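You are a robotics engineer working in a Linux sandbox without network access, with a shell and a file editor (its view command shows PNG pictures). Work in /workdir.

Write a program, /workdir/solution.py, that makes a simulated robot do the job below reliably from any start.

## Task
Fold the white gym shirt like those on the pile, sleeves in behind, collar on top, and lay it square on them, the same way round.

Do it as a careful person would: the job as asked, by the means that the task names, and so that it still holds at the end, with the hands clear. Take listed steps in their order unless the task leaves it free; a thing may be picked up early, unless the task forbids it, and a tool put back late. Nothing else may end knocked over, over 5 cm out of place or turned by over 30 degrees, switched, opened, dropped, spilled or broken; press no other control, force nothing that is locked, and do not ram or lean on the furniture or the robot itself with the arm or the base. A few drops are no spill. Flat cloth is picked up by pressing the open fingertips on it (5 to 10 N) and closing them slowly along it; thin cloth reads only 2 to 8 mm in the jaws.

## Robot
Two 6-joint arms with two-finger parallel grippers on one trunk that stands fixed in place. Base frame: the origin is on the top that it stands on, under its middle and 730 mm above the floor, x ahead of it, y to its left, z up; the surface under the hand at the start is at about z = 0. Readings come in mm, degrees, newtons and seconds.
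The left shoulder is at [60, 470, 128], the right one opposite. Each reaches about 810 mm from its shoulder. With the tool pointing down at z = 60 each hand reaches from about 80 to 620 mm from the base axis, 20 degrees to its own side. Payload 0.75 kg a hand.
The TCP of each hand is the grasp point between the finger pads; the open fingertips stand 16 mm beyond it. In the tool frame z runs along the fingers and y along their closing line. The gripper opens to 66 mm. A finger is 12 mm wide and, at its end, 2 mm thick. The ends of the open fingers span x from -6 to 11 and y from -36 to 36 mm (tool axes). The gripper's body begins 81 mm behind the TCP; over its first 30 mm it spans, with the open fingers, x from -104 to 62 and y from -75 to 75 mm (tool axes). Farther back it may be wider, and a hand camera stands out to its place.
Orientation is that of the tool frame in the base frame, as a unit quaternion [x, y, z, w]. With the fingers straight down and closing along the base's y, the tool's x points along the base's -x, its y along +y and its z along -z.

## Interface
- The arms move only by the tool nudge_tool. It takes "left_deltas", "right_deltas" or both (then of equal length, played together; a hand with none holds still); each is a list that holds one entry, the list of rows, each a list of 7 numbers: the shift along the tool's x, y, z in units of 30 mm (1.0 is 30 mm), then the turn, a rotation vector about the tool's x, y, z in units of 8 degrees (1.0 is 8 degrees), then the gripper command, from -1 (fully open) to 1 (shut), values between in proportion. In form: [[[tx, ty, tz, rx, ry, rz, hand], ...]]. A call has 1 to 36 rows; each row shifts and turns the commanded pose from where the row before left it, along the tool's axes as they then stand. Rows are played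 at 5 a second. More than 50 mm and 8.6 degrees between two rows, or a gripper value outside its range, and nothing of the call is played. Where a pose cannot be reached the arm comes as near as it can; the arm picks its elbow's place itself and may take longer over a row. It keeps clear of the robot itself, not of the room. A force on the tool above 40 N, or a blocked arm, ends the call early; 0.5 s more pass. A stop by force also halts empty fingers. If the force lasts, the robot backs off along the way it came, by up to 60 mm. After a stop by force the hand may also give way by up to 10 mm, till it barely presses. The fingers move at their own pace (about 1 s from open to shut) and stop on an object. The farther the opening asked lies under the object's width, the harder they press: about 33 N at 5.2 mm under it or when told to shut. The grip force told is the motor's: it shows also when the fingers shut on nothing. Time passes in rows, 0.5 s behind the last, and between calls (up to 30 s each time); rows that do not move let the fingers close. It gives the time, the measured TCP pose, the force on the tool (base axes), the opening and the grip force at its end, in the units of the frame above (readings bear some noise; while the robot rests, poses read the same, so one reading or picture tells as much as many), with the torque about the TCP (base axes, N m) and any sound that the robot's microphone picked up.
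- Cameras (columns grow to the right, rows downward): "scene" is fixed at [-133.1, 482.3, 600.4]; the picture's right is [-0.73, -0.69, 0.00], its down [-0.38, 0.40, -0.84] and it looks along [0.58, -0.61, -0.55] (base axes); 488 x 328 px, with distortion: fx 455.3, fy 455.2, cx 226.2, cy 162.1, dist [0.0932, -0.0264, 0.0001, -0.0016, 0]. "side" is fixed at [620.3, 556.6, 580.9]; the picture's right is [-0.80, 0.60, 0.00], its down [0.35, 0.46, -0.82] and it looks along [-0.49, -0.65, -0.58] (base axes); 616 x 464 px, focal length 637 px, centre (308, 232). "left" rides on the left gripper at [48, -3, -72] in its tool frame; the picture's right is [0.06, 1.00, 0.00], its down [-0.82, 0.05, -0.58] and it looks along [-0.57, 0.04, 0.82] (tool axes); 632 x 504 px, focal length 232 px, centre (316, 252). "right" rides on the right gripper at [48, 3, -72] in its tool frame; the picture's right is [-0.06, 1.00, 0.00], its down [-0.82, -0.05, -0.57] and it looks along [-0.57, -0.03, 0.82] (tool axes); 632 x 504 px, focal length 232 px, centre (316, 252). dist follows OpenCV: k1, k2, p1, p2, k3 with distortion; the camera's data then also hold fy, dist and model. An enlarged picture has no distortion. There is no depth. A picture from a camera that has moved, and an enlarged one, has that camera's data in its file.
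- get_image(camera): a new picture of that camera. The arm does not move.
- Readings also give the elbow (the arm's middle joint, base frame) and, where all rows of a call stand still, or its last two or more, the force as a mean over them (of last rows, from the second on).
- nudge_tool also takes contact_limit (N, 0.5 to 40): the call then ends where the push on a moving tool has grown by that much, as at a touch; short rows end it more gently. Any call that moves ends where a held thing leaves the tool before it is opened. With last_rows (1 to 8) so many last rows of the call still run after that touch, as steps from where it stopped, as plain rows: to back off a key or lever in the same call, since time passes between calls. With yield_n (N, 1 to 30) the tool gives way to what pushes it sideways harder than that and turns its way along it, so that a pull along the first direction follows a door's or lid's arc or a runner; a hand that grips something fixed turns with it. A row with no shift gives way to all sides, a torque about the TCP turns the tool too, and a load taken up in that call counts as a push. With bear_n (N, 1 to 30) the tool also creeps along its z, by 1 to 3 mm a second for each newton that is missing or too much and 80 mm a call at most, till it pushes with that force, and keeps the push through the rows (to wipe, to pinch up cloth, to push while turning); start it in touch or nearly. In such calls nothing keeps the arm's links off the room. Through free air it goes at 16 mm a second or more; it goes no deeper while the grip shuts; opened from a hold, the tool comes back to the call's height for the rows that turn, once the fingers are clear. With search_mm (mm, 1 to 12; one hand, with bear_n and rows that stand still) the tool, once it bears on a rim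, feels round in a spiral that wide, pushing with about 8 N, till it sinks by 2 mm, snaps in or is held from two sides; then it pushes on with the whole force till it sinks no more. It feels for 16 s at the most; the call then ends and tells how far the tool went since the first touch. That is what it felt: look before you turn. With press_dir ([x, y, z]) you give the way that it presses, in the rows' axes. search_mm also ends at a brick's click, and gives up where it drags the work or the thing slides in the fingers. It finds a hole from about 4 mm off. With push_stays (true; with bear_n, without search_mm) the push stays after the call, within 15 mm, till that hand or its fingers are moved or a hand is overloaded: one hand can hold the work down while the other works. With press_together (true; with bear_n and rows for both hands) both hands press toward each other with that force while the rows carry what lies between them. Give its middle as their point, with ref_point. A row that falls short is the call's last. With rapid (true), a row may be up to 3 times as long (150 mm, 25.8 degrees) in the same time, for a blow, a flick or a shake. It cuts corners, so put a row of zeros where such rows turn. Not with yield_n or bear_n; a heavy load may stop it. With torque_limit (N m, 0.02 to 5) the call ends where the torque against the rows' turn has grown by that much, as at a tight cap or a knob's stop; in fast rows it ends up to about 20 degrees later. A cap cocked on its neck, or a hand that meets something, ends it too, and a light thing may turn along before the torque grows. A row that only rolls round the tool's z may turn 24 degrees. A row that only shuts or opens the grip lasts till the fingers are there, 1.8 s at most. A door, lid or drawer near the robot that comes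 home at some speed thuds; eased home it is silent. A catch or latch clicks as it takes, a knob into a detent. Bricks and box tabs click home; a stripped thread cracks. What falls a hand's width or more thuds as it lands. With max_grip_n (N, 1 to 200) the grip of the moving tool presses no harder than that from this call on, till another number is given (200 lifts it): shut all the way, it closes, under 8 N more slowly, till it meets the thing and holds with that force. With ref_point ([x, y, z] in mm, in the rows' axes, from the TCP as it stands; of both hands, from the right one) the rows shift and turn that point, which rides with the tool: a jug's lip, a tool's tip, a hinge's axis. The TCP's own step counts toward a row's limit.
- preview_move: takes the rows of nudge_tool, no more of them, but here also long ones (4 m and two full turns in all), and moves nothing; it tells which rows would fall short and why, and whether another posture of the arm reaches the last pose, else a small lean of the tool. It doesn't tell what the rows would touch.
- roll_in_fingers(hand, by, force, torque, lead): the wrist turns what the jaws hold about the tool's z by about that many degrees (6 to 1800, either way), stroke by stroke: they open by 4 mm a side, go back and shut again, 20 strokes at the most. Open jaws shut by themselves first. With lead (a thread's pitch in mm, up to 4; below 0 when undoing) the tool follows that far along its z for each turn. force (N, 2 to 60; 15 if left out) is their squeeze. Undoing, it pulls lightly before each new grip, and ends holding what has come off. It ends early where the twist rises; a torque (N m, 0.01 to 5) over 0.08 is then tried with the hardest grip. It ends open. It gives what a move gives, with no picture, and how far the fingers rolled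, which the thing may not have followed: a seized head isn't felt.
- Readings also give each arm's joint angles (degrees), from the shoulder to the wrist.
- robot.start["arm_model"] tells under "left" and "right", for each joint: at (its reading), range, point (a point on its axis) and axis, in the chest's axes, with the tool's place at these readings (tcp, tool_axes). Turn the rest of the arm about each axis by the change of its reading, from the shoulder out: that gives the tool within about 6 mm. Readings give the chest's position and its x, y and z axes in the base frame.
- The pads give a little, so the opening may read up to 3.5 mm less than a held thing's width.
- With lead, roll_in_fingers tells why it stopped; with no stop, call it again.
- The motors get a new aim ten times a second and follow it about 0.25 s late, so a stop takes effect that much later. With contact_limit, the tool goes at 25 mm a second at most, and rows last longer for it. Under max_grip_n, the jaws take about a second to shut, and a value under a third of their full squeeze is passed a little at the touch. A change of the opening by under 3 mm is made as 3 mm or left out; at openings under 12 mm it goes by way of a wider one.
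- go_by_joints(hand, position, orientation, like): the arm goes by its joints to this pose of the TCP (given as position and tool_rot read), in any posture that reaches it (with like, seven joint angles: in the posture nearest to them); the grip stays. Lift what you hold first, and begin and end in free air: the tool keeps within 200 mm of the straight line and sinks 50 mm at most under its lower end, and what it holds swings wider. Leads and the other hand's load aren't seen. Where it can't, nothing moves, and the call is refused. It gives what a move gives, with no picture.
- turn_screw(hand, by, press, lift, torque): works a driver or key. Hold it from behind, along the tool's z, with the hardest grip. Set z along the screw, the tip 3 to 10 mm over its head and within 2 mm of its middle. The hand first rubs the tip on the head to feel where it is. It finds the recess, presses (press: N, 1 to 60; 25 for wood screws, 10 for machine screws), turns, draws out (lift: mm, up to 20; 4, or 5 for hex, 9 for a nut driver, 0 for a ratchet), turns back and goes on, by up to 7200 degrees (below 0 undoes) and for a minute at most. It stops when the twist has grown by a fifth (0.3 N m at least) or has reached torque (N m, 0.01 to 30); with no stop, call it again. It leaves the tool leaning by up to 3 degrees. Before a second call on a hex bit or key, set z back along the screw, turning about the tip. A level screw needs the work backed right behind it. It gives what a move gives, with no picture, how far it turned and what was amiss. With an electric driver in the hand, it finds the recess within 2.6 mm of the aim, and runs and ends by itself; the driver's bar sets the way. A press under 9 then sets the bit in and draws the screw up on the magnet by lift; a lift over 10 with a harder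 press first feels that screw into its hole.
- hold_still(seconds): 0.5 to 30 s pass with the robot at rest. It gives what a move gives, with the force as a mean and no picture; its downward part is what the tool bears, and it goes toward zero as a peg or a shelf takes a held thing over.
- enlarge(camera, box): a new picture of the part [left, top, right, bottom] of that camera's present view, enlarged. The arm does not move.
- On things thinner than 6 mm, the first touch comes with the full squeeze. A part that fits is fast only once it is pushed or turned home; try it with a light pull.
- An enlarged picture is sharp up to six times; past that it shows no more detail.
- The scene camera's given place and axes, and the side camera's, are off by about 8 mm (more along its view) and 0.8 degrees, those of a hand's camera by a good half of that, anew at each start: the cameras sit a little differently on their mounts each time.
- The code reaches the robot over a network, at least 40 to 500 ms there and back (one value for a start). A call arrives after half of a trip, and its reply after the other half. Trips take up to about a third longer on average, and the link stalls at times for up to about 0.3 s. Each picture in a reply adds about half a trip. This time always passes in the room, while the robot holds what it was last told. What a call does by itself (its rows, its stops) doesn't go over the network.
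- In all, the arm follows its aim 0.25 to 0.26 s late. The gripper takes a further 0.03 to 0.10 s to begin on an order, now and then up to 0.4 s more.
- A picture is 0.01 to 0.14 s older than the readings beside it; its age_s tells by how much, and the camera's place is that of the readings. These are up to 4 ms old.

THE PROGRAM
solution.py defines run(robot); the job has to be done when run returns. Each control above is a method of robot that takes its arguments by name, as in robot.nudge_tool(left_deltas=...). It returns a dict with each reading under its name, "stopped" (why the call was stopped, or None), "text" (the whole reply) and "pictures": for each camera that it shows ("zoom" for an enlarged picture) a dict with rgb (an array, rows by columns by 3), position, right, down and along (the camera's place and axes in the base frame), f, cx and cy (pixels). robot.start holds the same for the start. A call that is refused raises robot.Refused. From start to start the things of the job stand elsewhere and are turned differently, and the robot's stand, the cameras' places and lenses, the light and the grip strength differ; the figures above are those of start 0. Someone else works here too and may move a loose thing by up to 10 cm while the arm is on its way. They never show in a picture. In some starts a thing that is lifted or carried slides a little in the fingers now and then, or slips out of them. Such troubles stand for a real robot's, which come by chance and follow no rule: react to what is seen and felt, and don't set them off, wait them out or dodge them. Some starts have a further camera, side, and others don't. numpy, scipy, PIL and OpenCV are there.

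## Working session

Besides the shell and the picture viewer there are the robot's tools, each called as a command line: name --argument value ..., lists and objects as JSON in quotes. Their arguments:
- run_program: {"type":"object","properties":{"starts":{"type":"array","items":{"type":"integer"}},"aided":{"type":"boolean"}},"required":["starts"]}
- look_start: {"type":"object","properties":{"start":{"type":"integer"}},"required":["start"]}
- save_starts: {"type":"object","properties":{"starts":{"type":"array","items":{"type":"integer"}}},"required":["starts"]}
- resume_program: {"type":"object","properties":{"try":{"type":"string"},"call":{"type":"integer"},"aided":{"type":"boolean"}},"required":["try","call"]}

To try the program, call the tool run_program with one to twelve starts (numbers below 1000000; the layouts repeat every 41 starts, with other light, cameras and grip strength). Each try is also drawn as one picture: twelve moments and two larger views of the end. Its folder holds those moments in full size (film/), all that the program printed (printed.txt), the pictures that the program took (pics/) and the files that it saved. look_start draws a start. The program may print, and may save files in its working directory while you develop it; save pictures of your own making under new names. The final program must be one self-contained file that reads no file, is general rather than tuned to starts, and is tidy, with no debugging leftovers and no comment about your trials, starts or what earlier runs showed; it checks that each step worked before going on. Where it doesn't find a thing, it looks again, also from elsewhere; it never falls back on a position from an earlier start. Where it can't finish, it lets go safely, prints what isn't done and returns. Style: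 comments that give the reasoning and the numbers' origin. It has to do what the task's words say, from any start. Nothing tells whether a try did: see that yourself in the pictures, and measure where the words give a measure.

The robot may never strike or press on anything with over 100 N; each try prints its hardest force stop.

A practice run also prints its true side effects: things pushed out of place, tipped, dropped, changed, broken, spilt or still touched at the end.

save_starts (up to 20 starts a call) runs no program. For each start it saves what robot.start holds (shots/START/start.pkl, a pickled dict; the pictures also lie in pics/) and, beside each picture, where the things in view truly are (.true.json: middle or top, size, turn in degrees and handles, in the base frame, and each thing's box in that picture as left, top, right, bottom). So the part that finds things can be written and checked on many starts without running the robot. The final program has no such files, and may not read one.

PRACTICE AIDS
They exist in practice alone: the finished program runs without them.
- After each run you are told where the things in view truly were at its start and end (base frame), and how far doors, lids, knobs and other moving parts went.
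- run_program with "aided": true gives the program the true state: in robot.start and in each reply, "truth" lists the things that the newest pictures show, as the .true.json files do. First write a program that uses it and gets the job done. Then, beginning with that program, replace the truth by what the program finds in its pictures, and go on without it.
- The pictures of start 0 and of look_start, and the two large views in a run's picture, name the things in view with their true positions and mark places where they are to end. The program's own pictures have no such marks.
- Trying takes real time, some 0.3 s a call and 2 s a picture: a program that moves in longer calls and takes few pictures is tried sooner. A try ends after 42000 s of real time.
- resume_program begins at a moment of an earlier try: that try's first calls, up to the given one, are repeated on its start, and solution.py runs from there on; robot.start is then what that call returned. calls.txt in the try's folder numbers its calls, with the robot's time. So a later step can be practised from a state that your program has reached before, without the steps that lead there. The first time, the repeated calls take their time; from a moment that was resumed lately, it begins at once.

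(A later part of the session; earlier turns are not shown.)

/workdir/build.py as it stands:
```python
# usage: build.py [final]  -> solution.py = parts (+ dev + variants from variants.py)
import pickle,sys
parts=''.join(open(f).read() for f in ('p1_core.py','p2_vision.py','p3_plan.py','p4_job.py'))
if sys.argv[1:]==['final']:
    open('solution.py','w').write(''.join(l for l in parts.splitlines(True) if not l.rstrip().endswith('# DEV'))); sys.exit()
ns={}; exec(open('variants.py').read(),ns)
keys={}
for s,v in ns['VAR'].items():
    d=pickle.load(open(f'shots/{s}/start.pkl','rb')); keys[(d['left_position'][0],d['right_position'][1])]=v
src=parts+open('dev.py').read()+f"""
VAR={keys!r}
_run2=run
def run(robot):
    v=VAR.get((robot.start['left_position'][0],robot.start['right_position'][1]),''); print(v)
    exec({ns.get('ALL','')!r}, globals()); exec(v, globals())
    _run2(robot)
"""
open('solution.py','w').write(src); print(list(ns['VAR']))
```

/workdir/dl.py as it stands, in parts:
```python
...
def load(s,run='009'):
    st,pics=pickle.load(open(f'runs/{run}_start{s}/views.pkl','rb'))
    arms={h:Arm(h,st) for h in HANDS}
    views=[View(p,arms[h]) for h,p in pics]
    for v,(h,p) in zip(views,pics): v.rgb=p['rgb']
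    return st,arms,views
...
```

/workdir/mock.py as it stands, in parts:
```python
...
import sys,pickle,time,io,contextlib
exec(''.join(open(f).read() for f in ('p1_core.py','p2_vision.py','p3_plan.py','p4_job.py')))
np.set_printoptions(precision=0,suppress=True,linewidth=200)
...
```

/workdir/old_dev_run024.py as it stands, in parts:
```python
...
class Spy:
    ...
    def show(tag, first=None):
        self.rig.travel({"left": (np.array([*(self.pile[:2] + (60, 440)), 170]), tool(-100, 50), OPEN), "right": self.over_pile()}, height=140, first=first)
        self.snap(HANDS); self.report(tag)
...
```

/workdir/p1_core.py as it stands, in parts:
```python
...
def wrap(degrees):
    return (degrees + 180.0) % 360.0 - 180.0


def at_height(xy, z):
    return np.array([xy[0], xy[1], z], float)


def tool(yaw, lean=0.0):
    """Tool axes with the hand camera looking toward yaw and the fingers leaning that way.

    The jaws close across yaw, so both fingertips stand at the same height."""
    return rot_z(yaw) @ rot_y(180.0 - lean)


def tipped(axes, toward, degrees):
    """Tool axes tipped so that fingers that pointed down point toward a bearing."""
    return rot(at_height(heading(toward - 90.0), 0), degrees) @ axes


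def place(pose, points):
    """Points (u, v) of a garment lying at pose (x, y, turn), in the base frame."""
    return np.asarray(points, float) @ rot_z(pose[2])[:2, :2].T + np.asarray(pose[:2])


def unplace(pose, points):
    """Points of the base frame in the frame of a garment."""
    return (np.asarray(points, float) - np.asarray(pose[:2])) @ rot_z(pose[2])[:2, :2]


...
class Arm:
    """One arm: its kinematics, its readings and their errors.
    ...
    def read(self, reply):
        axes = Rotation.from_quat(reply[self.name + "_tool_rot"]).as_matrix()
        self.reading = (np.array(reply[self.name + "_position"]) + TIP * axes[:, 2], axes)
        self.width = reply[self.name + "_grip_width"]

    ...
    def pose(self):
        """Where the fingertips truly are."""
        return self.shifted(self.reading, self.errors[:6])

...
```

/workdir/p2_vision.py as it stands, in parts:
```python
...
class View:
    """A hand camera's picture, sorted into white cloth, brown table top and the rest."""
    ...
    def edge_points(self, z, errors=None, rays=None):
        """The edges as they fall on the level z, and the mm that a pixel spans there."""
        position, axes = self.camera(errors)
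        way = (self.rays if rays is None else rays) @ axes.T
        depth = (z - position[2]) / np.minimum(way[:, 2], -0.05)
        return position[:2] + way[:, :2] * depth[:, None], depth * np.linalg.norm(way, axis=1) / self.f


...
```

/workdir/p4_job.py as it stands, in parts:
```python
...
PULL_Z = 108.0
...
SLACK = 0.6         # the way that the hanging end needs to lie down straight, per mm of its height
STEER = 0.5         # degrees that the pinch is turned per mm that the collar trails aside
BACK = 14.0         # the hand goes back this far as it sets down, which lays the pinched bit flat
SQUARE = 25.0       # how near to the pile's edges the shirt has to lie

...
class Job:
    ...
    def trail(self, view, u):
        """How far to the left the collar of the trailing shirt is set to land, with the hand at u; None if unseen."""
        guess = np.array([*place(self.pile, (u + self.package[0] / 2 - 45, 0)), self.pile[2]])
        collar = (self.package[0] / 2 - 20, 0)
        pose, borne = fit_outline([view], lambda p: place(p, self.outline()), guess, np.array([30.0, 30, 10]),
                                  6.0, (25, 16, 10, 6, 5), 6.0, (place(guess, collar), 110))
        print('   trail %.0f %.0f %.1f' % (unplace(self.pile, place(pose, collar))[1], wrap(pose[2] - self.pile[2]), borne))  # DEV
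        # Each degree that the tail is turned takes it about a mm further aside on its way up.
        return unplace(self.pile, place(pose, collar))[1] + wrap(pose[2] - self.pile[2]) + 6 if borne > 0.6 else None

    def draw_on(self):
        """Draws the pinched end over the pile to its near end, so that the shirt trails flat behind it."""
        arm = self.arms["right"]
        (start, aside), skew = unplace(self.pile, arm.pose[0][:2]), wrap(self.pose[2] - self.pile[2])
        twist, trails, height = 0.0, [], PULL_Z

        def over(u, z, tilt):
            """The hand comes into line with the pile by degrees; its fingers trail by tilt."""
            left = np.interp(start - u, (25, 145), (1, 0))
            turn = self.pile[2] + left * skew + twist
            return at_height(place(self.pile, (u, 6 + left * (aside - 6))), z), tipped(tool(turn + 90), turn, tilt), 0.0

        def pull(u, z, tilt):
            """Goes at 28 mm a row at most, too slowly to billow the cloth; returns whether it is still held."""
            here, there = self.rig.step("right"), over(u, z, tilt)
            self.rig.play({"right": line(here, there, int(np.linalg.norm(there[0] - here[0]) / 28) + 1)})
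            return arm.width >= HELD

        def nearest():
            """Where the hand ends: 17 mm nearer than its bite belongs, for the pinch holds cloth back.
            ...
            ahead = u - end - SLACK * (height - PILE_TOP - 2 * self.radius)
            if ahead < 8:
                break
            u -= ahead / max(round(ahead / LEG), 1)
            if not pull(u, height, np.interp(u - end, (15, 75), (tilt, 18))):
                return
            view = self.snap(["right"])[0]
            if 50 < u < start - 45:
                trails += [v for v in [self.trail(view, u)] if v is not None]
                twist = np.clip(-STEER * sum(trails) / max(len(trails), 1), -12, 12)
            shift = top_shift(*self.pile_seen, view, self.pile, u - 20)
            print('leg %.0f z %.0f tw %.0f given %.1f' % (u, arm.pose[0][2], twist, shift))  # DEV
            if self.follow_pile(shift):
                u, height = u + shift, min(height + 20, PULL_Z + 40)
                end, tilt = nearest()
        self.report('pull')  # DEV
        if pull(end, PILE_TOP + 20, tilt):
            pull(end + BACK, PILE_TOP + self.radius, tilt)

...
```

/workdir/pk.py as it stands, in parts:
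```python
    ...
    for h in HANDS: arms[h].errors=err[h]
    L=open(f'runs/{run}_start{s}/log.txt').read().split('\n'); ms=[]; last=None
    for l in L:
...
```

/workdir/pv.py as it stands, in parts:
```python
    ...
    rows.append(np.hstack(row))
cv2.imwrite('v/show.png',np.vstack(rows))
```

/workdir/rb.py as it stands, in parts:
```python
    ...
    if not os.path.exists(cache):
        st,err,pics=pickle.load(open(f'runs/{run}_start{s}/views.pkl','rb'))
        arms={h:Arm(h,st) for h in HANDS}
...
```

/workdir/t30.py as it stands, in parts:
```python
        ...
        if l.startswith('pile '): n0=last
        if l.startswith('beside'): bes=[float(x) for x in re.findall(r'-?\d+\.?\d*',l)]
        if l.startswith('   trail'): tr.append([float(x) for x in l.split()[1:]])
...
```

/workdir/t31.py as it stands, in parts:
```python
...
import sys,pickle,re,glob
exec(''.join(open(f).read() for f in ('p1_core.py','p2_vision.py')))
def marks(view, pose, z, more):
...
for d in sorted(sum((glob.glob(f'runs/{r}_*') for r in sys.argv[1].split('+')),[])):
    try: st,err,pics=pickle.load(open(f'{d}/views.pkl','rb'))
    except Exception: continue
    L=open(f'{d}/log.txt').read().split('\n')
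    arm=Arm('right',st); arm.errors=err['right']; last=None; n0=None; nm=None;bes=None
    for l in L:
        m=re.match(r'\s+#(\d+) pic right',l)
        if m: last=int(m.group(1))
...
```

```bash
cd /workdir && cat > t32.py <<'EOF'
# t32.py RUNS : features of the end pinch: slant of the folded end, lateral place of the pinch
import sys,pickle,re,glob
exec(''.join(open(f).read() for f in ('p1_core.py','p2_vision.py')))
T={(r['run'],r['s']):r for r in pickle.load(open('t30.pkl','rb'))}; PR=pickle.load(open('t31.pkl','rb'))
out=[]
for (run,s),r in T.items():
    d=f'runs/{run}_start{s}'
    st,err,pics=pickle.load(open(f'{d}/views.pkl','rb'))
    L=open(f'{d}/log.txt').read().split('\n')
    arm=Arm('right',st); arm.errors=err['right']; last=None; n0=None; nm=None;bes=None; nh=None; tips=[]; w=None
    for l in L:
        m=re.match(r'\s+#(\d+) pic right',l)
        if m: last=int(m.group(1))
        if l.startswith('pile ') and not bes: n0=last
        if l.startswith('measure') and not bes: nm=last
        if l.startswith('beside'): bes=1
        if bes and w is None:
            if l.startswith('   hover'): nh=last; hov=[float(x) for x in re.findall(r'-?\d+\.?\d*',l)][:2]
            if l.startswith('      r tip'): tips.append([float(x) for x in re.findall(r'-?\d+\.?\d*',l)][:9])
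            if l.startswith('PINCH'): w=float(re.findall(r'-?\d+\.?\d*',l)[0])
    P={q[0]:q for q in pics if q[1]=='right'}
    def V(n): p=P[n][2]; return View(dict(p,rgb=cv2.imdecode(p['rgb'],1)),arm)
    J=P[nh][3]; pose=J['pose']; Lh,Wh=J['package']/2
    def edge(views,side):
        fr=(*pose[:2],pose[2]+90*side); A=[]
        for v in views:
            p=unplace(fr,v.edge_points(12)[0]); o=unplace(fr,v.edge_points(12,rays=v.rays+v.outward)[0])-p
            a,b=(Lh,Wh) if side%2==0 else (Wh,Lh)
            k=(o[:,0]>abs(o[:,1]))&(abs(p[:,0]-a)<22)&(abs(p[:,1])<b-25); A.append(p[k])
        A=np.vstack(A)
        if len(A)<8 or np.ptp(A[:,1])<50: return np.nan,np.nan
        c=np.polyfit(A[:,1],A[:,0]-a,1); return -np.degrees(c[0]),c[1]
    vm=[V(nm)]; vh=[V(nh)]
    f=dict(r,slant_m=edge(vm,2)[0],slant_h=edge(vh,2)[0],left=edge(vm,1),right=edge(vm,3),w=w,hov=unplace((0,0,pose[2]),hov),
           tip=unplace(pose,tips[-1][:2])+(Lh,0),tip0=unplace(pose,tips[-2][:2])+(Lh,0),pr=PR.get((run,s)))
    out.append(f)
    print(run,'%6d'%s,'slant %5.1f %5.1f'%(f['slant_m'],f['slant_h']),'sides %5.1f %5.1f'%(f['left'][0],f['right'][0]),'hov %5.1f'%f['hov'][1],'tip %5.1f %5.1f'%tuple(f['tip']),'w',w,'bes',r['bes'],'tr',r['tr'][0][:2],flush=True)
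pickle.dump(out,open('t32.pkl','wb'))
EOF
python3 t32.py | tail -50
```

```text
056 770944 slant   nan  -0.1 sides   nan   nan hov  -1.1 tip  20.3   4.5 w 4.0 bes [4.4, -6.5, -2.356049570788656] tr [-8.0, -1.0]
056 779808 slant   nan   0.1 sides   nan   nan hov  -3.1 tip  28.8  -0.4 w 3.6 bes [4.0, -5.9, 1.8947963863761004] tr [-22.0, -3.0]
056  88074 slant   nan  -1.4 sides   nan   nan hov  -4.3 tip  29.5   0.5 w 4.3 bes [12.4, -3.0, 5.254434073607712] tr [-22.0, -7.0]
057 109939 slant   nan   2.2 sides   nan   nan hov   3.5 tip  29.9   4.8 w 3.5 bes [7.5, -4.8, 4.309658595194236] tr [-18.0, 0.0]
057 259873 slant   nan   1.8 sides   nan   nan hov  -6.4 tip  26.3   4.2 w 3.8 bes [6.4, -1.7, 3.1861673764184104] tr [-19.0, 0.0]
057 277802 slant   nan  -1.5 sides   nan   nan hov  -5.0 tip  26.0   3.7 w 3.4 bes [4.9, -6.0, 2.9368798944996684] tr [-4.0, 0.0]
057 460192 slant   nan   1.5 sides   nan   nan hov   1.6 tip  20.0   5.2 w 3.4 bes [6.3, -3.3, 3.0770377862100986] tr [-8.0, 4.0]
057 475216 slant   nan   0.9 sides   nan   nan hov   1.8 tip  25.8   3.6 w 3.3 bes [9.3, -7.7, -0.8903275459900613] tr [-13.0, -1.0]
057 704475 slant   nan   1.2 sides   nan   nan hov   0.7 tip  24.1   3.0 w 3.9 bes [8.8, -7.5, -2.3206874881113038] tr [-4.0, 0.0]
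057 724657 slant   nan   0.6 sides   nan   nan hov  -0.5 tip  24.7   5.7 w 4.3 bes [8.0, -6.7, 0.3863765907588288] tr [2.0, 2.0]
057 772977 slant   nan  -0.8 sides   nan   nan hov  -3.5 tip  21.5   5.2 w 4.6 bes [4.0, -2.5, -1.4798647991450196] tr [-6.0, -4.0]
057 776212 slant   nan   0.1 sides   nan   nan hov  -2.4 tip  21.4   4.6 w 3.5 bes [7.5, -10.7, -3.1102445853290988] tr [23.0, 11.0]
057 877976 slant   nan   2.6 sides   nan   nan hov  -2.2 tip  21.2   3.4 w 3.1 bes [1.8, -5.5, 0.5625243786029159] tr [-21.0, -6.0]
057 881229 slant   nan   1.2 sides   nan   nan hov  -5.0 tip  22.1   5.9 w 4.1 bes [3.4, 3.0, 4.265908953517254] tr [-9.0, -0.0]
057 967540 slant   nan  -0.2 sides   nan   nan hov  -5.8 tip  22.6   3.0 w 3.8 bes [9.8, -5.4, 1.1766746952076517] tr [-18.0, -4.0]
058 130009 slant   nan   0.3 sides   nan   nan hov  -0.6 tip  21.2   5.0 w 4.0 bes [13.9, 3.5, 3.606398722918982] tr [13.0, 6.0]
058 253345 slant   nan   0.1 sides   nan   nan hov  -5.7 tip  27.7  -1.0 w 4.0 bes [12.8, -3.7, 2.9964603473002285] tr [-10.0, 2.0]
058 382445 slant   nan   1.3 sides   nan   nan hov  -3.2 tip  21.0   4.2 w 3.5 bes [4.9, -7.0, -1.9801561724416388] tr [-1.0, -3.0]
058 431781 slant   nan   2.4 sides   nan   nan hov   0.7 tip  18.0   5.6 w 3.1 bes [5.8, -4.5, -1.191426452413424] tr [-18.0, -2.0]
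058 498424 slant   nan  -0.6 sides   nan   nan hov  -3.9 tip  19.0   4.5 w 4.6 bes [0.8, 0.3, 3.365446652023479] tr [8.0, 3.0]
058 635766 slant   nan   0.7 sides   nan   nan hov   1.9 tip  19.3   3.3 w 4.5 bes [2.5, -7.0, 2.6980788717784776] tr [-4.0, 2.0]
058 651240 slant   nan   0.4 sides   nan   nan hov  -4.2 tip  17.5   2.8 w 3.1 bes [6.2, -0.3, -2.3450992914131064] tr [4.0, 2.0]
058 675148 slant   nan   1.6 sides   nan   nan hov  -1.8 tip  28.6   0.8 w 3.5 bes [5.7, -3.3, 2.80355687884591] tr [-19.0, 1.0]
058 814130 slant   nan   0.2 sides   nan   nan hov   1.0 tip  22.2   4.3 w 4.2 bes [8.7, 8.8, -2.1656073690464552] tr [4.0, -2.0]
058 862265 slant   nan  -0.4 sides   nan   nan hov   2.2 tip  29.8   2.9 w 3.6 bes [5.3, -6.0, 3.061411392493085] tr [-9.0, -1.0]
058  86952 slant   nan   0.1 sides   nan   nan hov  -3.6 tip  20.6   2.4 w 3.7 bes [6.5, -0.2, -0.09032907600771978] tr [-1.0, 0.0]
058 962998 slant   nan   1.1 sides   nan   nan hov  -2.7 tip  20.8   4.6 w 3.7 bes [5.5, -1.3, 1.948689704353768] tr [-6.0, 0.0]
059 130233 slant   nan   1.2 sides   nan   nan hov   3.3 tip  20.9   4.9 w 4.1 bes [1.7, 4.5, 1.7048518636494805] tr [-17.0, -5.0]
059 177714 slant   nan   1.5 sides   nan   nan hov   3.2 tip  23.0   3.6 w 3.7 bes [5.6, -7.6, 1.5094580850012278] tr [-9.0, 1.0]
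059 259764 slant   nan   0.5 sides   nan   nan hov  -4.1 tip  30.1  -0.6 w 6.5 bes [8.6, -3.6, 2.0337332899319165] tr [-6.0, -1.0]
059 319012 slant   nan  -0.7 sides   nan   nan hov  -2.6 tip  20.7   3.7 w 4.3 bes [4.4, 0.4, 0.028169695984900045] tr [-0.0, -2.0]
059 325321 slant   nan  -0.8 sides   nan   nan hov   1.7 tip  26.1   1.0 w 3.5 bes [3.8, -4.0, 3.6679372087108675] tr [-21.0, -5.0]
059 377157 slant   nan  -0.0 sides   nan   nan hov  -0.4 tip  23.2   4.7 w 3.5 bes [6.3, -4.7, -0.43494233922174885] tr [-5.0, -0.0]
059 455135 slant   nan   1.2 sides   nan   nan hov  -0.0 tip  29.7   4.6 w 6.5 bes [5.2, -9.0, 5.478857882682121] tr [-27.0, -2.0]
059 493139 slant   nan   1.4 sides   nan   nan hov  -0.5 tip  21.4   1.6 w 4.0 bes [7.8, 2.7, 0.7598965326578195] tr [-0.0, 4.0]
059 572196 slant   nan  -0.4 sides   nan   nan hov   4.9 tip  21.3   2.4 w 3.8 bes [7.1, -6.0, 0.24340187946393144] tr [-3.0, 8.0]
059 654230 slant   nan   1.0 sides   nan   nan hov  -5.9 tip  20.7   8.5 w 4.2 bes [1.4, 3.5, 2.6328867281636974] tr [2.0, 1.0]
059 776584 slant   nan   0.8 sides   nan   nan hov  -3.2 tip  22.3   3.4 w 4.3 bes [9.3, -6.5, -1.7715183053261683] tr [-21.0, -3.0]
060  15469 slant   nan   1.5 sides   nan   nan hov  -1.7 tip  22.8   2.2 w 4.0 bes [0.0, -1.5, 4.752339613214787] tr [-23.0, -13.0]
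060 236909 slant   nan   0.5 sides   nan   nan hov   4.5 tip  18.6   4.5 w 4.6 bes [1.4, 0.9, -1.6313428255396047] tr [-10.0, -3.0]
060 448873 slant   nan  -0.2 sides   nan   nan hov  -1.4 tip  22.1   3.3 w 3.9 bes [4.8, -10.5, -3.146241680853535] tr [-15.0, -2.0]
060 478572 slant   nan   0.2 sides   nan   nan hov  -3.9 tip  22.3   3.7 w 3.4 bes [6.7, -5.6, 1.8879199850859152] tr [8.0, 4.0]
060 607727 slant   nan   0.9 sides   nan   nan hov  -1.8 tip  23.7   5.3 w 3.4 bes [9.6, -13.0, -2.106009586119228] tr [-29.0, -9.0]
060 712847 slant   nan   0.0 sides   nan   nan hov   0.3 tip  23.0   3.7 w 3.4 bes [2.5, -2.4, -0.6359138499693984] tr [-23.0, -7.0]
060 743378 slant   nan   1.1 sides   nan   nan hov  -1.4 tip  17.8   4.0 w 4.4 bes [10.0, -6.2, -1.8588435290818381] tr [-5.0, -2.0]
060 861850 slant   nan   1.4 sides   nan   nan hov   1.5 tip  21.2   4.3 w 4.4 bes [18.0, -5.7, -0.9092087332466008] tr [-10.0, 0.0]
060 872781 slant   nan   1.7 sides   nan   nan hov   2.4 tip  23.8   4.6 w 3.4 bes [4.6, 3.2, -0.08531990755520269] tr [-6.0, 0.0]
060 895172 slant   nan  -0.1 sides   nan   nan hov  -0.9 tip  19.4   4.0 w 3.5 bes [10.1, 1.6, 1.5282564892254413] tr [10.0, 1.0]
060 903049 slant   nan   2.1 sides   nan   nan hov   1.8 tip  25.5   3.7 w 3.9 bes [4.2, -3.9, -0.11299472051342718] tr [-3.0, -0.0]
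060 974046 slant   nan  -0.3 sides   nan   nan hov   0.3 tip  23.9   5.8 w 4.3 bes [8.5, 2.3, 4.798858454661257] tr [6.0, 3.0]
```

```bash
cd /workdir && cat > pv2.py <<'EOF'
# pv2.py run/start+... : raw right-hand views: hover, leg 1, leg 2, leg 3
import sys,pickle,re,cv2,numpy as np
rows=[]
for a in sys.argv[1].split('+'):
    run,s=a.split('/')
    st,err,pics=pickle.load(open(f'runs/{run}_start{s}/views.pkl','rb'))
    last=None
    for l in open(f'runs/{run}_start{s}/log.txt'):
        m=re.match(r'\s+#(\d+) pic right',l)
        if m: last=int(m.group(1))
        if l.startswith('pile '): n0=last
    P=[q for q in pics if q[1]=='right']; i=[q[0] for q in P].index(n0); row=[]
    for n,cam,p,J,T in P[i+1:i+5]:
        im=cv2.imdecode(p['rgb'],1).astype(float); im=np.clip(im*235./np.percentile(im,97),0,255)/255
        im=(255*im**1.5).astype(np.uint8)[...,::-1]; im=cv2.resize(im,None,fx=.62,fy=.62,interpolation=cv2.INTER_AREA).copy()
        cv2.putText(im,f'{s}:{n}',(3,14),0,0.45,(0,255,255),1); row.append(im)
    rows.append(np.hstack(row))
cv2.imwrite('v/show.png',np.vstack(rows))
EOF
python3 pv2.py 060/15469+060/607727+057/776212+060/974046
```

```text
(no output)
```

View /workdir/v/show.png

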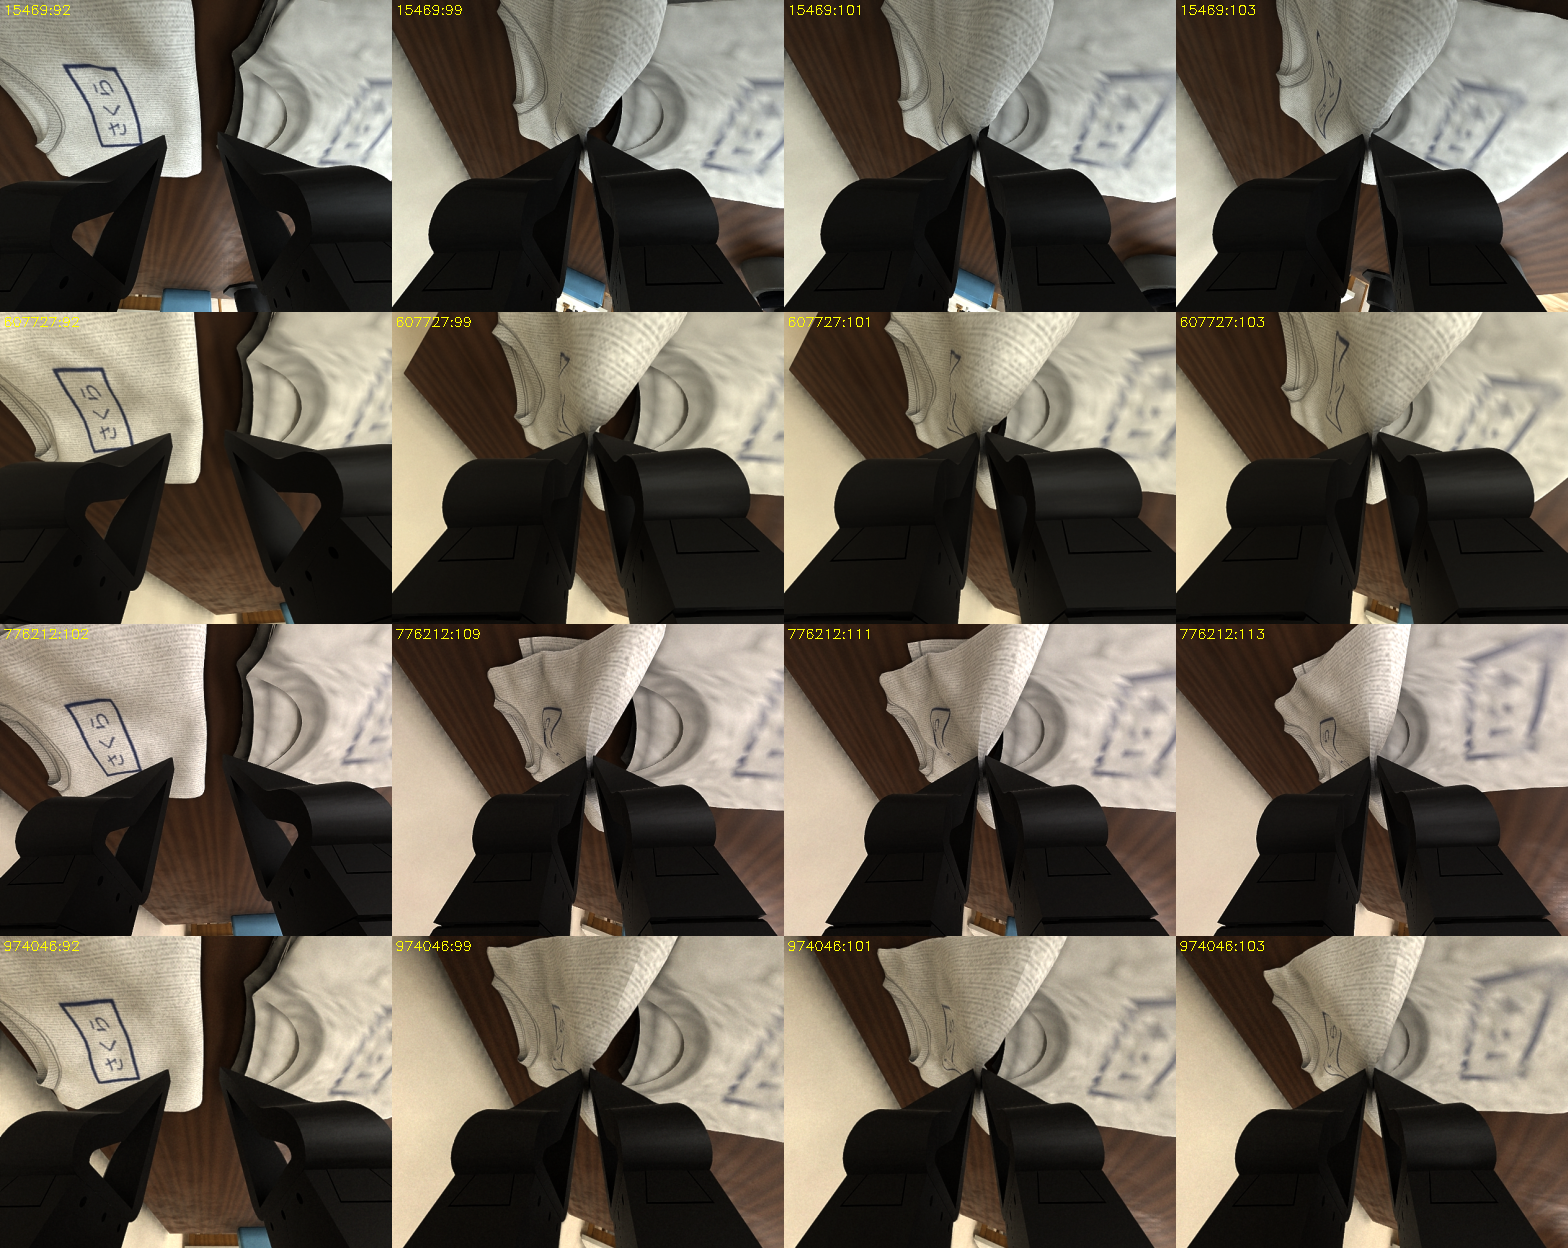

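```bash
cd /workdir && cat > t33.py <<'EOF'
import pickle,numpy as np
np.set_printoptions(precision=2,suppress=True,linewidth=200)
D=[r for r in pickle.load(open('t32.pkl','rb')) if r['pr'] and r['fin'][0]>.5 and np.isfinite(r['slant_h'])]
F={'aside':lambda r:r['bes'][1],'skew':lambda r:r['bes'][2],'slant':lambda r:r['slant_h'],'tipv':lambda r:r['tip'][1],'hov':lambda r:r['hov'][1],
 'tipv-hov':lambda r:r['tip'][1]-r['hov'][1],'dtip':lambda r:r['tip'][1]-r['tip0'][1],'w':lambda r:r['w'],'len':lambda r:r['pk'][0],'wid':lambda r:r['pk'][1],'prturn':lambda r:r['pr'][1],'prdv':lambda r:r['pr'][3],'px':lambda r:r['pile'][0],'pyaw':lambda r:r['pile'][2],
 'hemoff':lambda r:(r['sides'][0][0]-r['sides'][1][0])/2,'shoff':lambda r:(r['sides'][0][1]-r['sides'][1][1])/2}
Y={'trv':lambda r:r['tr'][0][0],'tra':lambda r:r['tr'][0][1],'swing':lambda r:r['tr'][0][0]-r['bes'][1]-1.6*r['bes'][2],'fturn':lambda r:r['fin'][1],'fturn-pr':lambda r:r['fin'][1]-r['pr'][1],'fdv':lambda r:r['fin'][3],'oh1-3':lambda r:r['oh'][1][-1]-r['oh'][3][-1]}
X={k:np.array([f(r) for r in D],float) for k,f in F.items()}; Z={k:np.array([f(r) for r in D],float) for k,f in Y.items()}
print(len(D)); print(' '*9,*['%8s'%k for k in Z])
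print('%9s'%'mean',*['%8.1f'%z.mean() for z in Z.values()]); print('%9s'%'sd',*['%8.1f'%z.std() for z in Z.values()])
for k,x in {**X,**Z}.items(): print('%9s'%k,*['%8.2f'%np.corrcoef(x,z)[0,1] for z in Z.values()],'   mean %.1f sd %.1f'%(x.mean(),x.std()))
def reg(y,ks):
    A=np.c_[np.ones(len(D)),np.array([{**X,**Z}[k] for k in ks]).T]; c=np.linalg.lstsq(A,Z[y],rcond=None)[0]; res=Z[y]-A@c
    se=np.sqrt(np.diag(np.linalg.inv(A.T@A)))*res.std()
    print(y,'=',*['%+.2f(%.2f) %s'%t for t in zip(c,se,['']+ks)],'res %.1f'%res.std())
reg('trv',['aside','skew','slant','tipv','hov','prturn','prdv']); reg('tra',['aside','skew','slant','tipv','hov','prturn','prdv'])
reg('oh1-3',['trv','tra','prturn','prdv']); reg('fturn',['trv','tra','prturn','prdv','skew']);reg('fdv',['trv','tra','prturn','prdv','skew'])
EOF
python3 t33.py
```

```text
59
               trv      tra    swing    fturn fturn-pr      fdv    oh1-3
     mean     -7.4     -0.6     -5.5     -5.1     -2.5     -1.9      0.2
       sd     11.7      4.2     12.8      2.7      4.1      4.8      8.5
    aside     0.37     0.14    -0.04    -0.22    -0.07    -0.00    -0.14    mean -3.1 sd 4.3
     skew    -0.22    -0.03    -0.58    -0.04    -0.23    -0.27    -0.11    mean 0.7 sd 2.6
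    slant    -0.26    -0.12    -0.19     0.06     0.22    -0.12    -0.16    mean 0.6 sd 0.9
     tipv     0.23     0.07     0.22    -0.06     0.14    -0.09    -0.21    mean 3.7 sd 1.8
      hov    -0.14    -0.06    -0.07    -0.17     0.02    -0.13    -0.27    mean -1.0 sd 2.9
 tipv-hov     0.26     0.10     0.19     0.13     0.06     0.08     0.13    mean 4.7 sd 3.1
     dtip     0.04     0.01     0.05     0.06     0.10    -0.11    -0.16    mean 0.2 sd 1.1
        w     0.05     0.05    -0.05    -0.03     0.02    -0.09    -0.04    mean 3.9 sd 0.6
      len     0.19     0.26     0.30     0.22     0.19     0.34     0.31    mean 219.5 sd 4.8
      wid     0.22     0.09     0.07     0.09    -0.05     0.20     0.20    mean 191.3 sd 3.6
   prturn     0.15     0.22     0.08     0.05    -0.74     0.13     0.01    mean -2.6 sd 3.2
     prdv     0.70     0.49     0.64     0.09    -0.06     0.67     0.21    mean -1.2 sd 3.8
       px    -0.28    -0.04    -0.19     0.20    -0.01    -0.07     0.02    mean 289.4 sd 72.9
     pyaw    -0.14    -0.04    -0.32     0.05    -0.06    -0.09     0.06    mean -1.3 sd 15.3
   hemoff     0.14     0.06     0.15    -0.04     0.13     0.31     0.22    mean -3.8 sd 3.1
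    shoff     0.21     0.10     0.23     0.10    -0.11     0.26     0.03    mean -2.8 sd 2.3
      trv     1.00     0.78     0.87     0.16    -0.00     0.57     0.26    mean -7.4 sd 11.7
      tra     0.78     1.00     0.68     0.43     0.11     0.57     0.41    mean -0.6 sd 4.2
    swing     0.87     0.68     1.00     0.24     0.10     0.61     0.32    mean -5.5 sd 12.8
    fturn     0.16     0.43     0.24     1.00     0.63     0.66     0.72    mean -5.1 sd 2.7
 fturn-pr    -0.00     0.11     0.10     0.63     1.00     0.34     0.47    mean -2.5 sd 4.1
      fdv     0.57     0.57     0.61     0.66     0.34     1.00     0.73    mean -1.9 sd 4.8
    oh1-3     0.26     0.41     0.32     0.72     0.47     0.73     1.00    mean 0.2 sd 8.5
trv = -3.54(2.88)  +0.69(0.25) aside -0.78(0.42) skew -2.01(1.12) slant +0.75(0.59) tipv -0.28(0.36) hov +0.39(0.34) prturn +1.68(0.29) prdv res 7.4
tra = +0.45(1.41)  +0.05(0.12) aside +0.04(0.21) skew -0.03(0.55) slant +0.05(0.29) tipv +0.00(0.18) hov +0.20(0.17) prturn +0.52(0.14) prdv res 3.6
oh1-3 = -0.73(1.59)  -0.18(0.17) trv +1.13(0.38) tra -0.26(0.33) prturn +0.28(0.37) prdv res 7.7
fturn = -5.63(0.49)  -0.12(0.05) trv +0.52(0.12) tra -0.03(0.10) prturn +0.02(0.11) prdv -0.11(0.13) skew res 2.3
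fdv = -1.10(0.67)  -0.09(0.07) trv +0.52(0.16) tra +0.02(0.14) prturn +0.72(0.16) prdv -0.35(0.18) skew res 3.2
```

```bash
cd /workdir; cat > t34.py <<'EOF'
# t34.py : final side edges in the near and the far half
import sys,pickle,re,glob
exec(''.join(open(f).read() for f in ('p1_core.py','p2_vision.py')))
np.set_printoptions(precision=1,suppress=True,linewidth=200)
A=[]
for r in pickle.load(open('t30.pkl','rb')):
    if r['run']<'056' or r['fin'][0]<.5: continue
    d=f"runs/{r['run']}_start{r['s']}"
    st,err,pics=pickle.load(open(f'{d}/views.pkl','rb')); arm=Arm('right',st); arm.errors=err['right']
    n,cam,p,J,T=[p for p in pics if p[1]=='right'][-1]
    v=View(dict(p,rgb=cv2.imdecode(p['rgb'],1)),arm)
    P=unplace(J['pile'],v.edge_points(54)[0]); O=unplace(J['pile'],v.edge_points(54,rays=v.rays+v.outward)[0])-P
    row=[]
    for sg in (1,-1):
        for lo,hi in ((-100,-55),(-25,25),(35,80)):
            k=(sg*O[:,1]>abs(O[:,0]))&(P[:,0]>lo)&(P[:,0]<hi)&(abs(sg*P[:,1]-J['size'][1]/2)<45)
            row.append(np.median(sg*P[k,1])-J['size'][1]/2 if k.sum()>2 else np.nan)
    A.append(row+[np.mean([t[1] for t in r['tr']]),np.mean([t[0] for t in r['tr']])])
A=np.array(A); print('left near/mid/far, right near/mid/far, angle, v'); print('mean',np.nanmean(A,0)); print('sd  ',np.nanstd(A,0)); print('max ',np.nanmax(A,0))
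B=A[np.isfinite(A).all(1)]
for k in range(6): print(k,np.linalg.lstsq(np.c_[np.ones(len(B)),B[:,6:]],B[:,k],rcond=None)[0].round(2))
EOF
python3 t34.py; grep -h '^R end shirt' runs/04[3-6]_*/log.txt runs/05[0-6]_*/log.txt 2>/dev/null | head -20
```

```text
left near/mid/far, right near/mid/far, angle, v
mean [ 5.2  5.7  6.5 -5.   3.3  6.5 -1.2 -6.7]
sd   [ 2.9  3.8  4.6  1.3  4.1  5.4  4.5 10.1]
max  [13.8 13.5 14.7 -0.7 16.5 33.  11.  21. ]
0 [ 5.6 -0.   0.1]
1 [ 5.9  0.4 -0.1]
2 [ 6.9  0.5 -0.1]
3 [-5.  -0.1  0. ]
4 [ 3.9 -0.5  0.2]
5 [ 6.8 -0.8  0.2]
R end shirt c [-6. -7.] 54.0 corners [[-91, 85, 64], [-114, -73, 45], [89, -106, 53], [110, 59, 51]] top 80.0 neck [97. -4.] 43.0
R end shirt c [-15.  -3.] 54.0 corners [[-111, 87, 54], [-124, -77, 47], [88, -106, 55], [99, 81, 47]] top 75.0 neck [100. -23.] 43.0
R end shirt c [-11. -16.] 53.0 corners [[-103, 81, 51], [-118, -92, 43], [86, -109, 56], [97, 73, 59]] top 76.0 neck [ 99. -12.] 43.0
R end shirt c [-3. 10.] 54.0 corners [[83, 114, 50], [-110, 88, 46], [-88, -83, 57], [110, -68, 62]] top 78.0 neck [100.  29.] 45.0
R end shirt c [-10.   6.] 52.0 corners [[-114, 93, 49], [-111, -78, 54], [105, -84, 56], [102, 100, 54]] top 74.0 neck [114.   3.] 42.0
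R end shirt c [-14.  -1.] 53.0 corners [[-115, 89, 50], [-121, -85, 55], [88, -103, 47], [93, 88, 52]] top 74.0 neck [102. -11.] 43.0
R end shirt c [-4.  9.] 55.0 corners [[83, 109, 50], [-114, 79, 48], [-85, -85, 54], [96, -72, 52]] top 89.0 neck [88.  8.] 48.0
R end shirt c [-9. -1.] 54.0 corners [[-102, 87, 62], [-114, -74, 58], [85, -104, 59], [85, 97, 42]] top 78.0 neck [105. -12.] 43.0
R end shirt c [-15. -24.] 52.0 corners [[-100, 78, 62], [-127, -91, 62], [70, -137, 38], [106, 48, 59]] top 74.0 neck [ 96. -51.] 43.0
R end shirt c [-6. 22.] 54.0 corners [[82, 126, 50], [-119, 94, 60], [-88, -73, 64], [107, -66, 55]] top 80.0 neck [101.  27.] 43.0
R end shirt c [-11.  17.] 52.0 corners [[-122, 95, 46], [-104, -78, 55], [111, -55, 50], [92, 120, 53]] top 72.0 neck [112.  38.] 39.0
R end shirt c [-12.  25.] 52.0 corners [[73, 135, 54], [-128, 95, 52], [-96, -75, 64], [108, -43, 56]] top 78.0 neck [97. 59.] 43.0
R end shirt c [-0.  2.] 55.0 corners [[105, 89, 66], [-99, 86, 62], [-97, -77, 56], [105, -92, 65]] top 83.0 neck [113.  -1.] 42.0
R end shirt c [-11.   1.] 53.0 corners [[101, 85, 63], [-106, 90, 46], [-115, -76, 49], [89, -95, 54]] top 84.0 neck [105.  -0.] 43.0
R end shirt c [-13.  -1.] 55.0 corners [[-98, 95, 64], [-112, -80, 49], [79, -98, 74], [92, 70, 71]] top 83.0 neck [ 86. -21.] 49.0
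R end shirt c [-11.   3.] 53.0 corners [[-110, 90, 56], [-115, -70, 54], [89, -93, 57], [96, 93, 63]] top 85.0 neck [105.   2.] 43.0
R end shirt c [-15.   3.] 53.0 corners [[-110, 84, 56], [-113, -84, 52], [92, -94, 62], [75, 115, 8]] top 78.0 neck [100.   4.] 43.0
R end shirt c [-7. -2.] 54.0 corners [[-108, 75, 57], [-109, -85, 53], [98, -100, 58], [93, 84, 67]] top 82.0 neck [103. -12.] 43.0
R end shirt c [-13.  -1.] 54.0 corners [[-108, 94, 47], [-120, -85, 48], [89, -100, 68], [93, 83, 61]] top 78.0 neck [95. -8.] 43.0
R end shirt c [-11.  -7.] 56.0 corners [[98, 83, 51], [-86, 88, 61], [-122, -56, 65], [80, -106, 62]] top 81.0 neck [94. -3.] 47.0
```

```bash
cd /workdir && cp p4_job.py old_p4_run060.py && python3 - <<'EOF'
s=open('p4_job.py').read()
s=s.replace('''STEER = 0.5         # degrees that the pinch is turned per mm that the collar trails aside
''','''STEER = 0.5         # degrees that the pinch is turned per mm that the collar trails aside
SWERVE = 1.1        # mm that the hand keeps to the other side per degree that the tail is turned
''')
s=s.replace('''        """How far to the left the collar of the trailing shirt is set to land, with the hand at u; None if unseen."""
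''','''        """With the hand at u: how far to the left the trailing collar is set to land, and how the tail is turned."""
''')
s=s.replace('''        # Each degree that the tail is turned takes it about a mm further aside on its way up.
        return unplace(self.pile, place(pose, collar))[1] + wrap(pose[2] - self.pile[2]) + 6 if borne > 0.6 else None
''','''        # Each degree that the tail is turned takes it about a mm further aside on its way up.
        turned = wrap(pose[2] - self.pile[2])
        return (unplace(self.pile, place(pose, collar))[1] + turned + 6, turned) if borne > 0.5 else None
''')
s=s.replace('''        twist, trails, height = 0.0, [], PULL_Z

        def over(u, z, tilt):
            """The hand comes into line with the pile by degrees; its fingers trail by tilt."""
            left = np.interp(start - u, (25, 145), (1, 0))
            turn = self.pile[2] + left * skew + twist
            return at_height(place(self.pile, (u, 6 + left * (aside - 6))), z), tipped(tool(turn + 90), turn, tilt), 0.0
''','''        twist, swerve, trails, height = 0.0, 0.0, [], PULL_Z

        def over(u, z, tilt):
            """The hand comes into line with the pile by degrees; its fingers trail by tilt.

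            The tail follows its line like a trailer, so it gives up a swerve only in the last 60 mm."""
            left = np.interp(start - u, (25, 145), (1, 0))
            v = 8 + left * (aside - 8) + np.interp(u + self.package[0] / 2, (20, 80), (-4, swerve))
            turn = self.pile[2] + left * skew + twist
            return at_height(place(self.pile, (u, v)), z), tipped(tool(turn + 90), turn, tilt), 0.0
''')
s=s.replace('''                trails += [v for v in [self.trail(view, u)] if v is not None]
                twist = np.clip(-STEER * sum(trails) / max(len(trails), 1), -12, 12)
''','''                trails += filter(None, [self.trail(view, u)])
                twist, swerve = np.clip(np.mean(trails or [(0, 0)], axis=0) * (-STEER, -SWERVE), (-12, -20), (12, 20))
''')
s=s.replace("""'leg %.0f z %.0f tw %.0f given %.1f' % (u, arm.pose[0][2], twist, shift))""","""'leg %.0f z %.0f tw %.0f sw %.0f v %.0f given %.1f' % (u, arm.pose[0][2], twist, swerve, unplace(self.pile, arm.pose[0][:2])[1], shift))""")
open('p4_job.py','w').write(s)
EOF
diff old_p4_run060.py p4_job.py | head -60; python3 build.py && python3 mock.py 0,14 2>&1 | tail -5; grep -h '   trail' runs/05[4-9]_*/log.txt runs/060_*/log.txt | awk '{print $4}' | sort | uniq -c
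python3 - <<'EOF'
import random
random.seed(61)
print([41*random.randrange(100,24000)+l for l in (12,3,5,6,17,27,34,35,32,0)])
EOF
```

```text
37a38
> SWERVE = 1.1        # mm that the hand keeps to the other side per degree that the tail is turned
544c545
<         """How far to the left the collar of the trailing shirt is set to land, with the hand at u; None if unseen."""
---
>         """With the hand at u: how far to the left the trailing collar is set to land, and how the tail is turned."""
551c552,553
<         return unplace(self.pile, place(pose, collar))[1] + wrap(pose[2] - self.pile[2]) + 6 if borne > 0.6 else None
---
>         turned = wrap(pose[2] - self.pile[2])
>         return (unplace(self.pile, place(pose, collar))[1] + turned + 6, turned) if borne > 0.5 else None
557c559
<         twist, trails, height = 0.0, [], PULL_Z
---
>         twist, swerve, trails, height = 0.0, 0.0, [], PULL_Z
560c562,564
<             """The hand comes into line with the pile by degrees; its fingers trail by tilt."""
---
>             """The hand comes into line with the pile by degrees; its fingers trail by tilt.
> 
>             The tail follows its line like a trailer, so it gives up a swerve only in the last 60 mm."""
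561a566
>             v = 8 + left * (aside - 8) + np.interp(u + self.package[0] / 2, (20, 80), (-4, swerve))
563c568
<             return at_height(place(self.pile, (u, 6 + left * (aside - 6))), z), tipped(tool(turn + 90), turn, tilt), 0.0
---
>             return at_height(place(self.pile, (u, v)), z), tipped(tool(turn + 90), turn, tilt), 0.0
597,598c602,603
<                 trails += [v for v in [self.trail(view, u)] if v is not None]
<                 twist = np.clip(-STEER * sum(trails) / max(len(trails), 1), -12, 12)
---
>                 trails += filter(None, [self.trail(view, u)])
>                 twist, swerve = np.clip(np.mean(trails or [(0, 0)], axis=0) * (-STEER, -SWERVE), (-12, -20), (12, 20))
600c605
<             print('leg %.0f z %.0f tw %.0f given %.1f' % (u, arm.pose[0][2], twist, shift))  # DEV
---
>             print('leg %.0f z %.0f tw %.0f sw %.0f v %.0f given %.1f' % (u, arm.pose[0][2], twist, swerve, unplace(self.pile, arm.pose[0][:2])[1], shift))  # DEV
[]
wipe 5 0
short -10.0
alike 1.00
The shirt lies folded on the pile.
cpu 2.3 sim 156
      4 0.6
      6 0.7
     37 0.8
     51 0.9
     42 1.0
[668435, 248217, 751986, 295329, 434822, 398178, 435331, 935368, 41360, 657230]
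```

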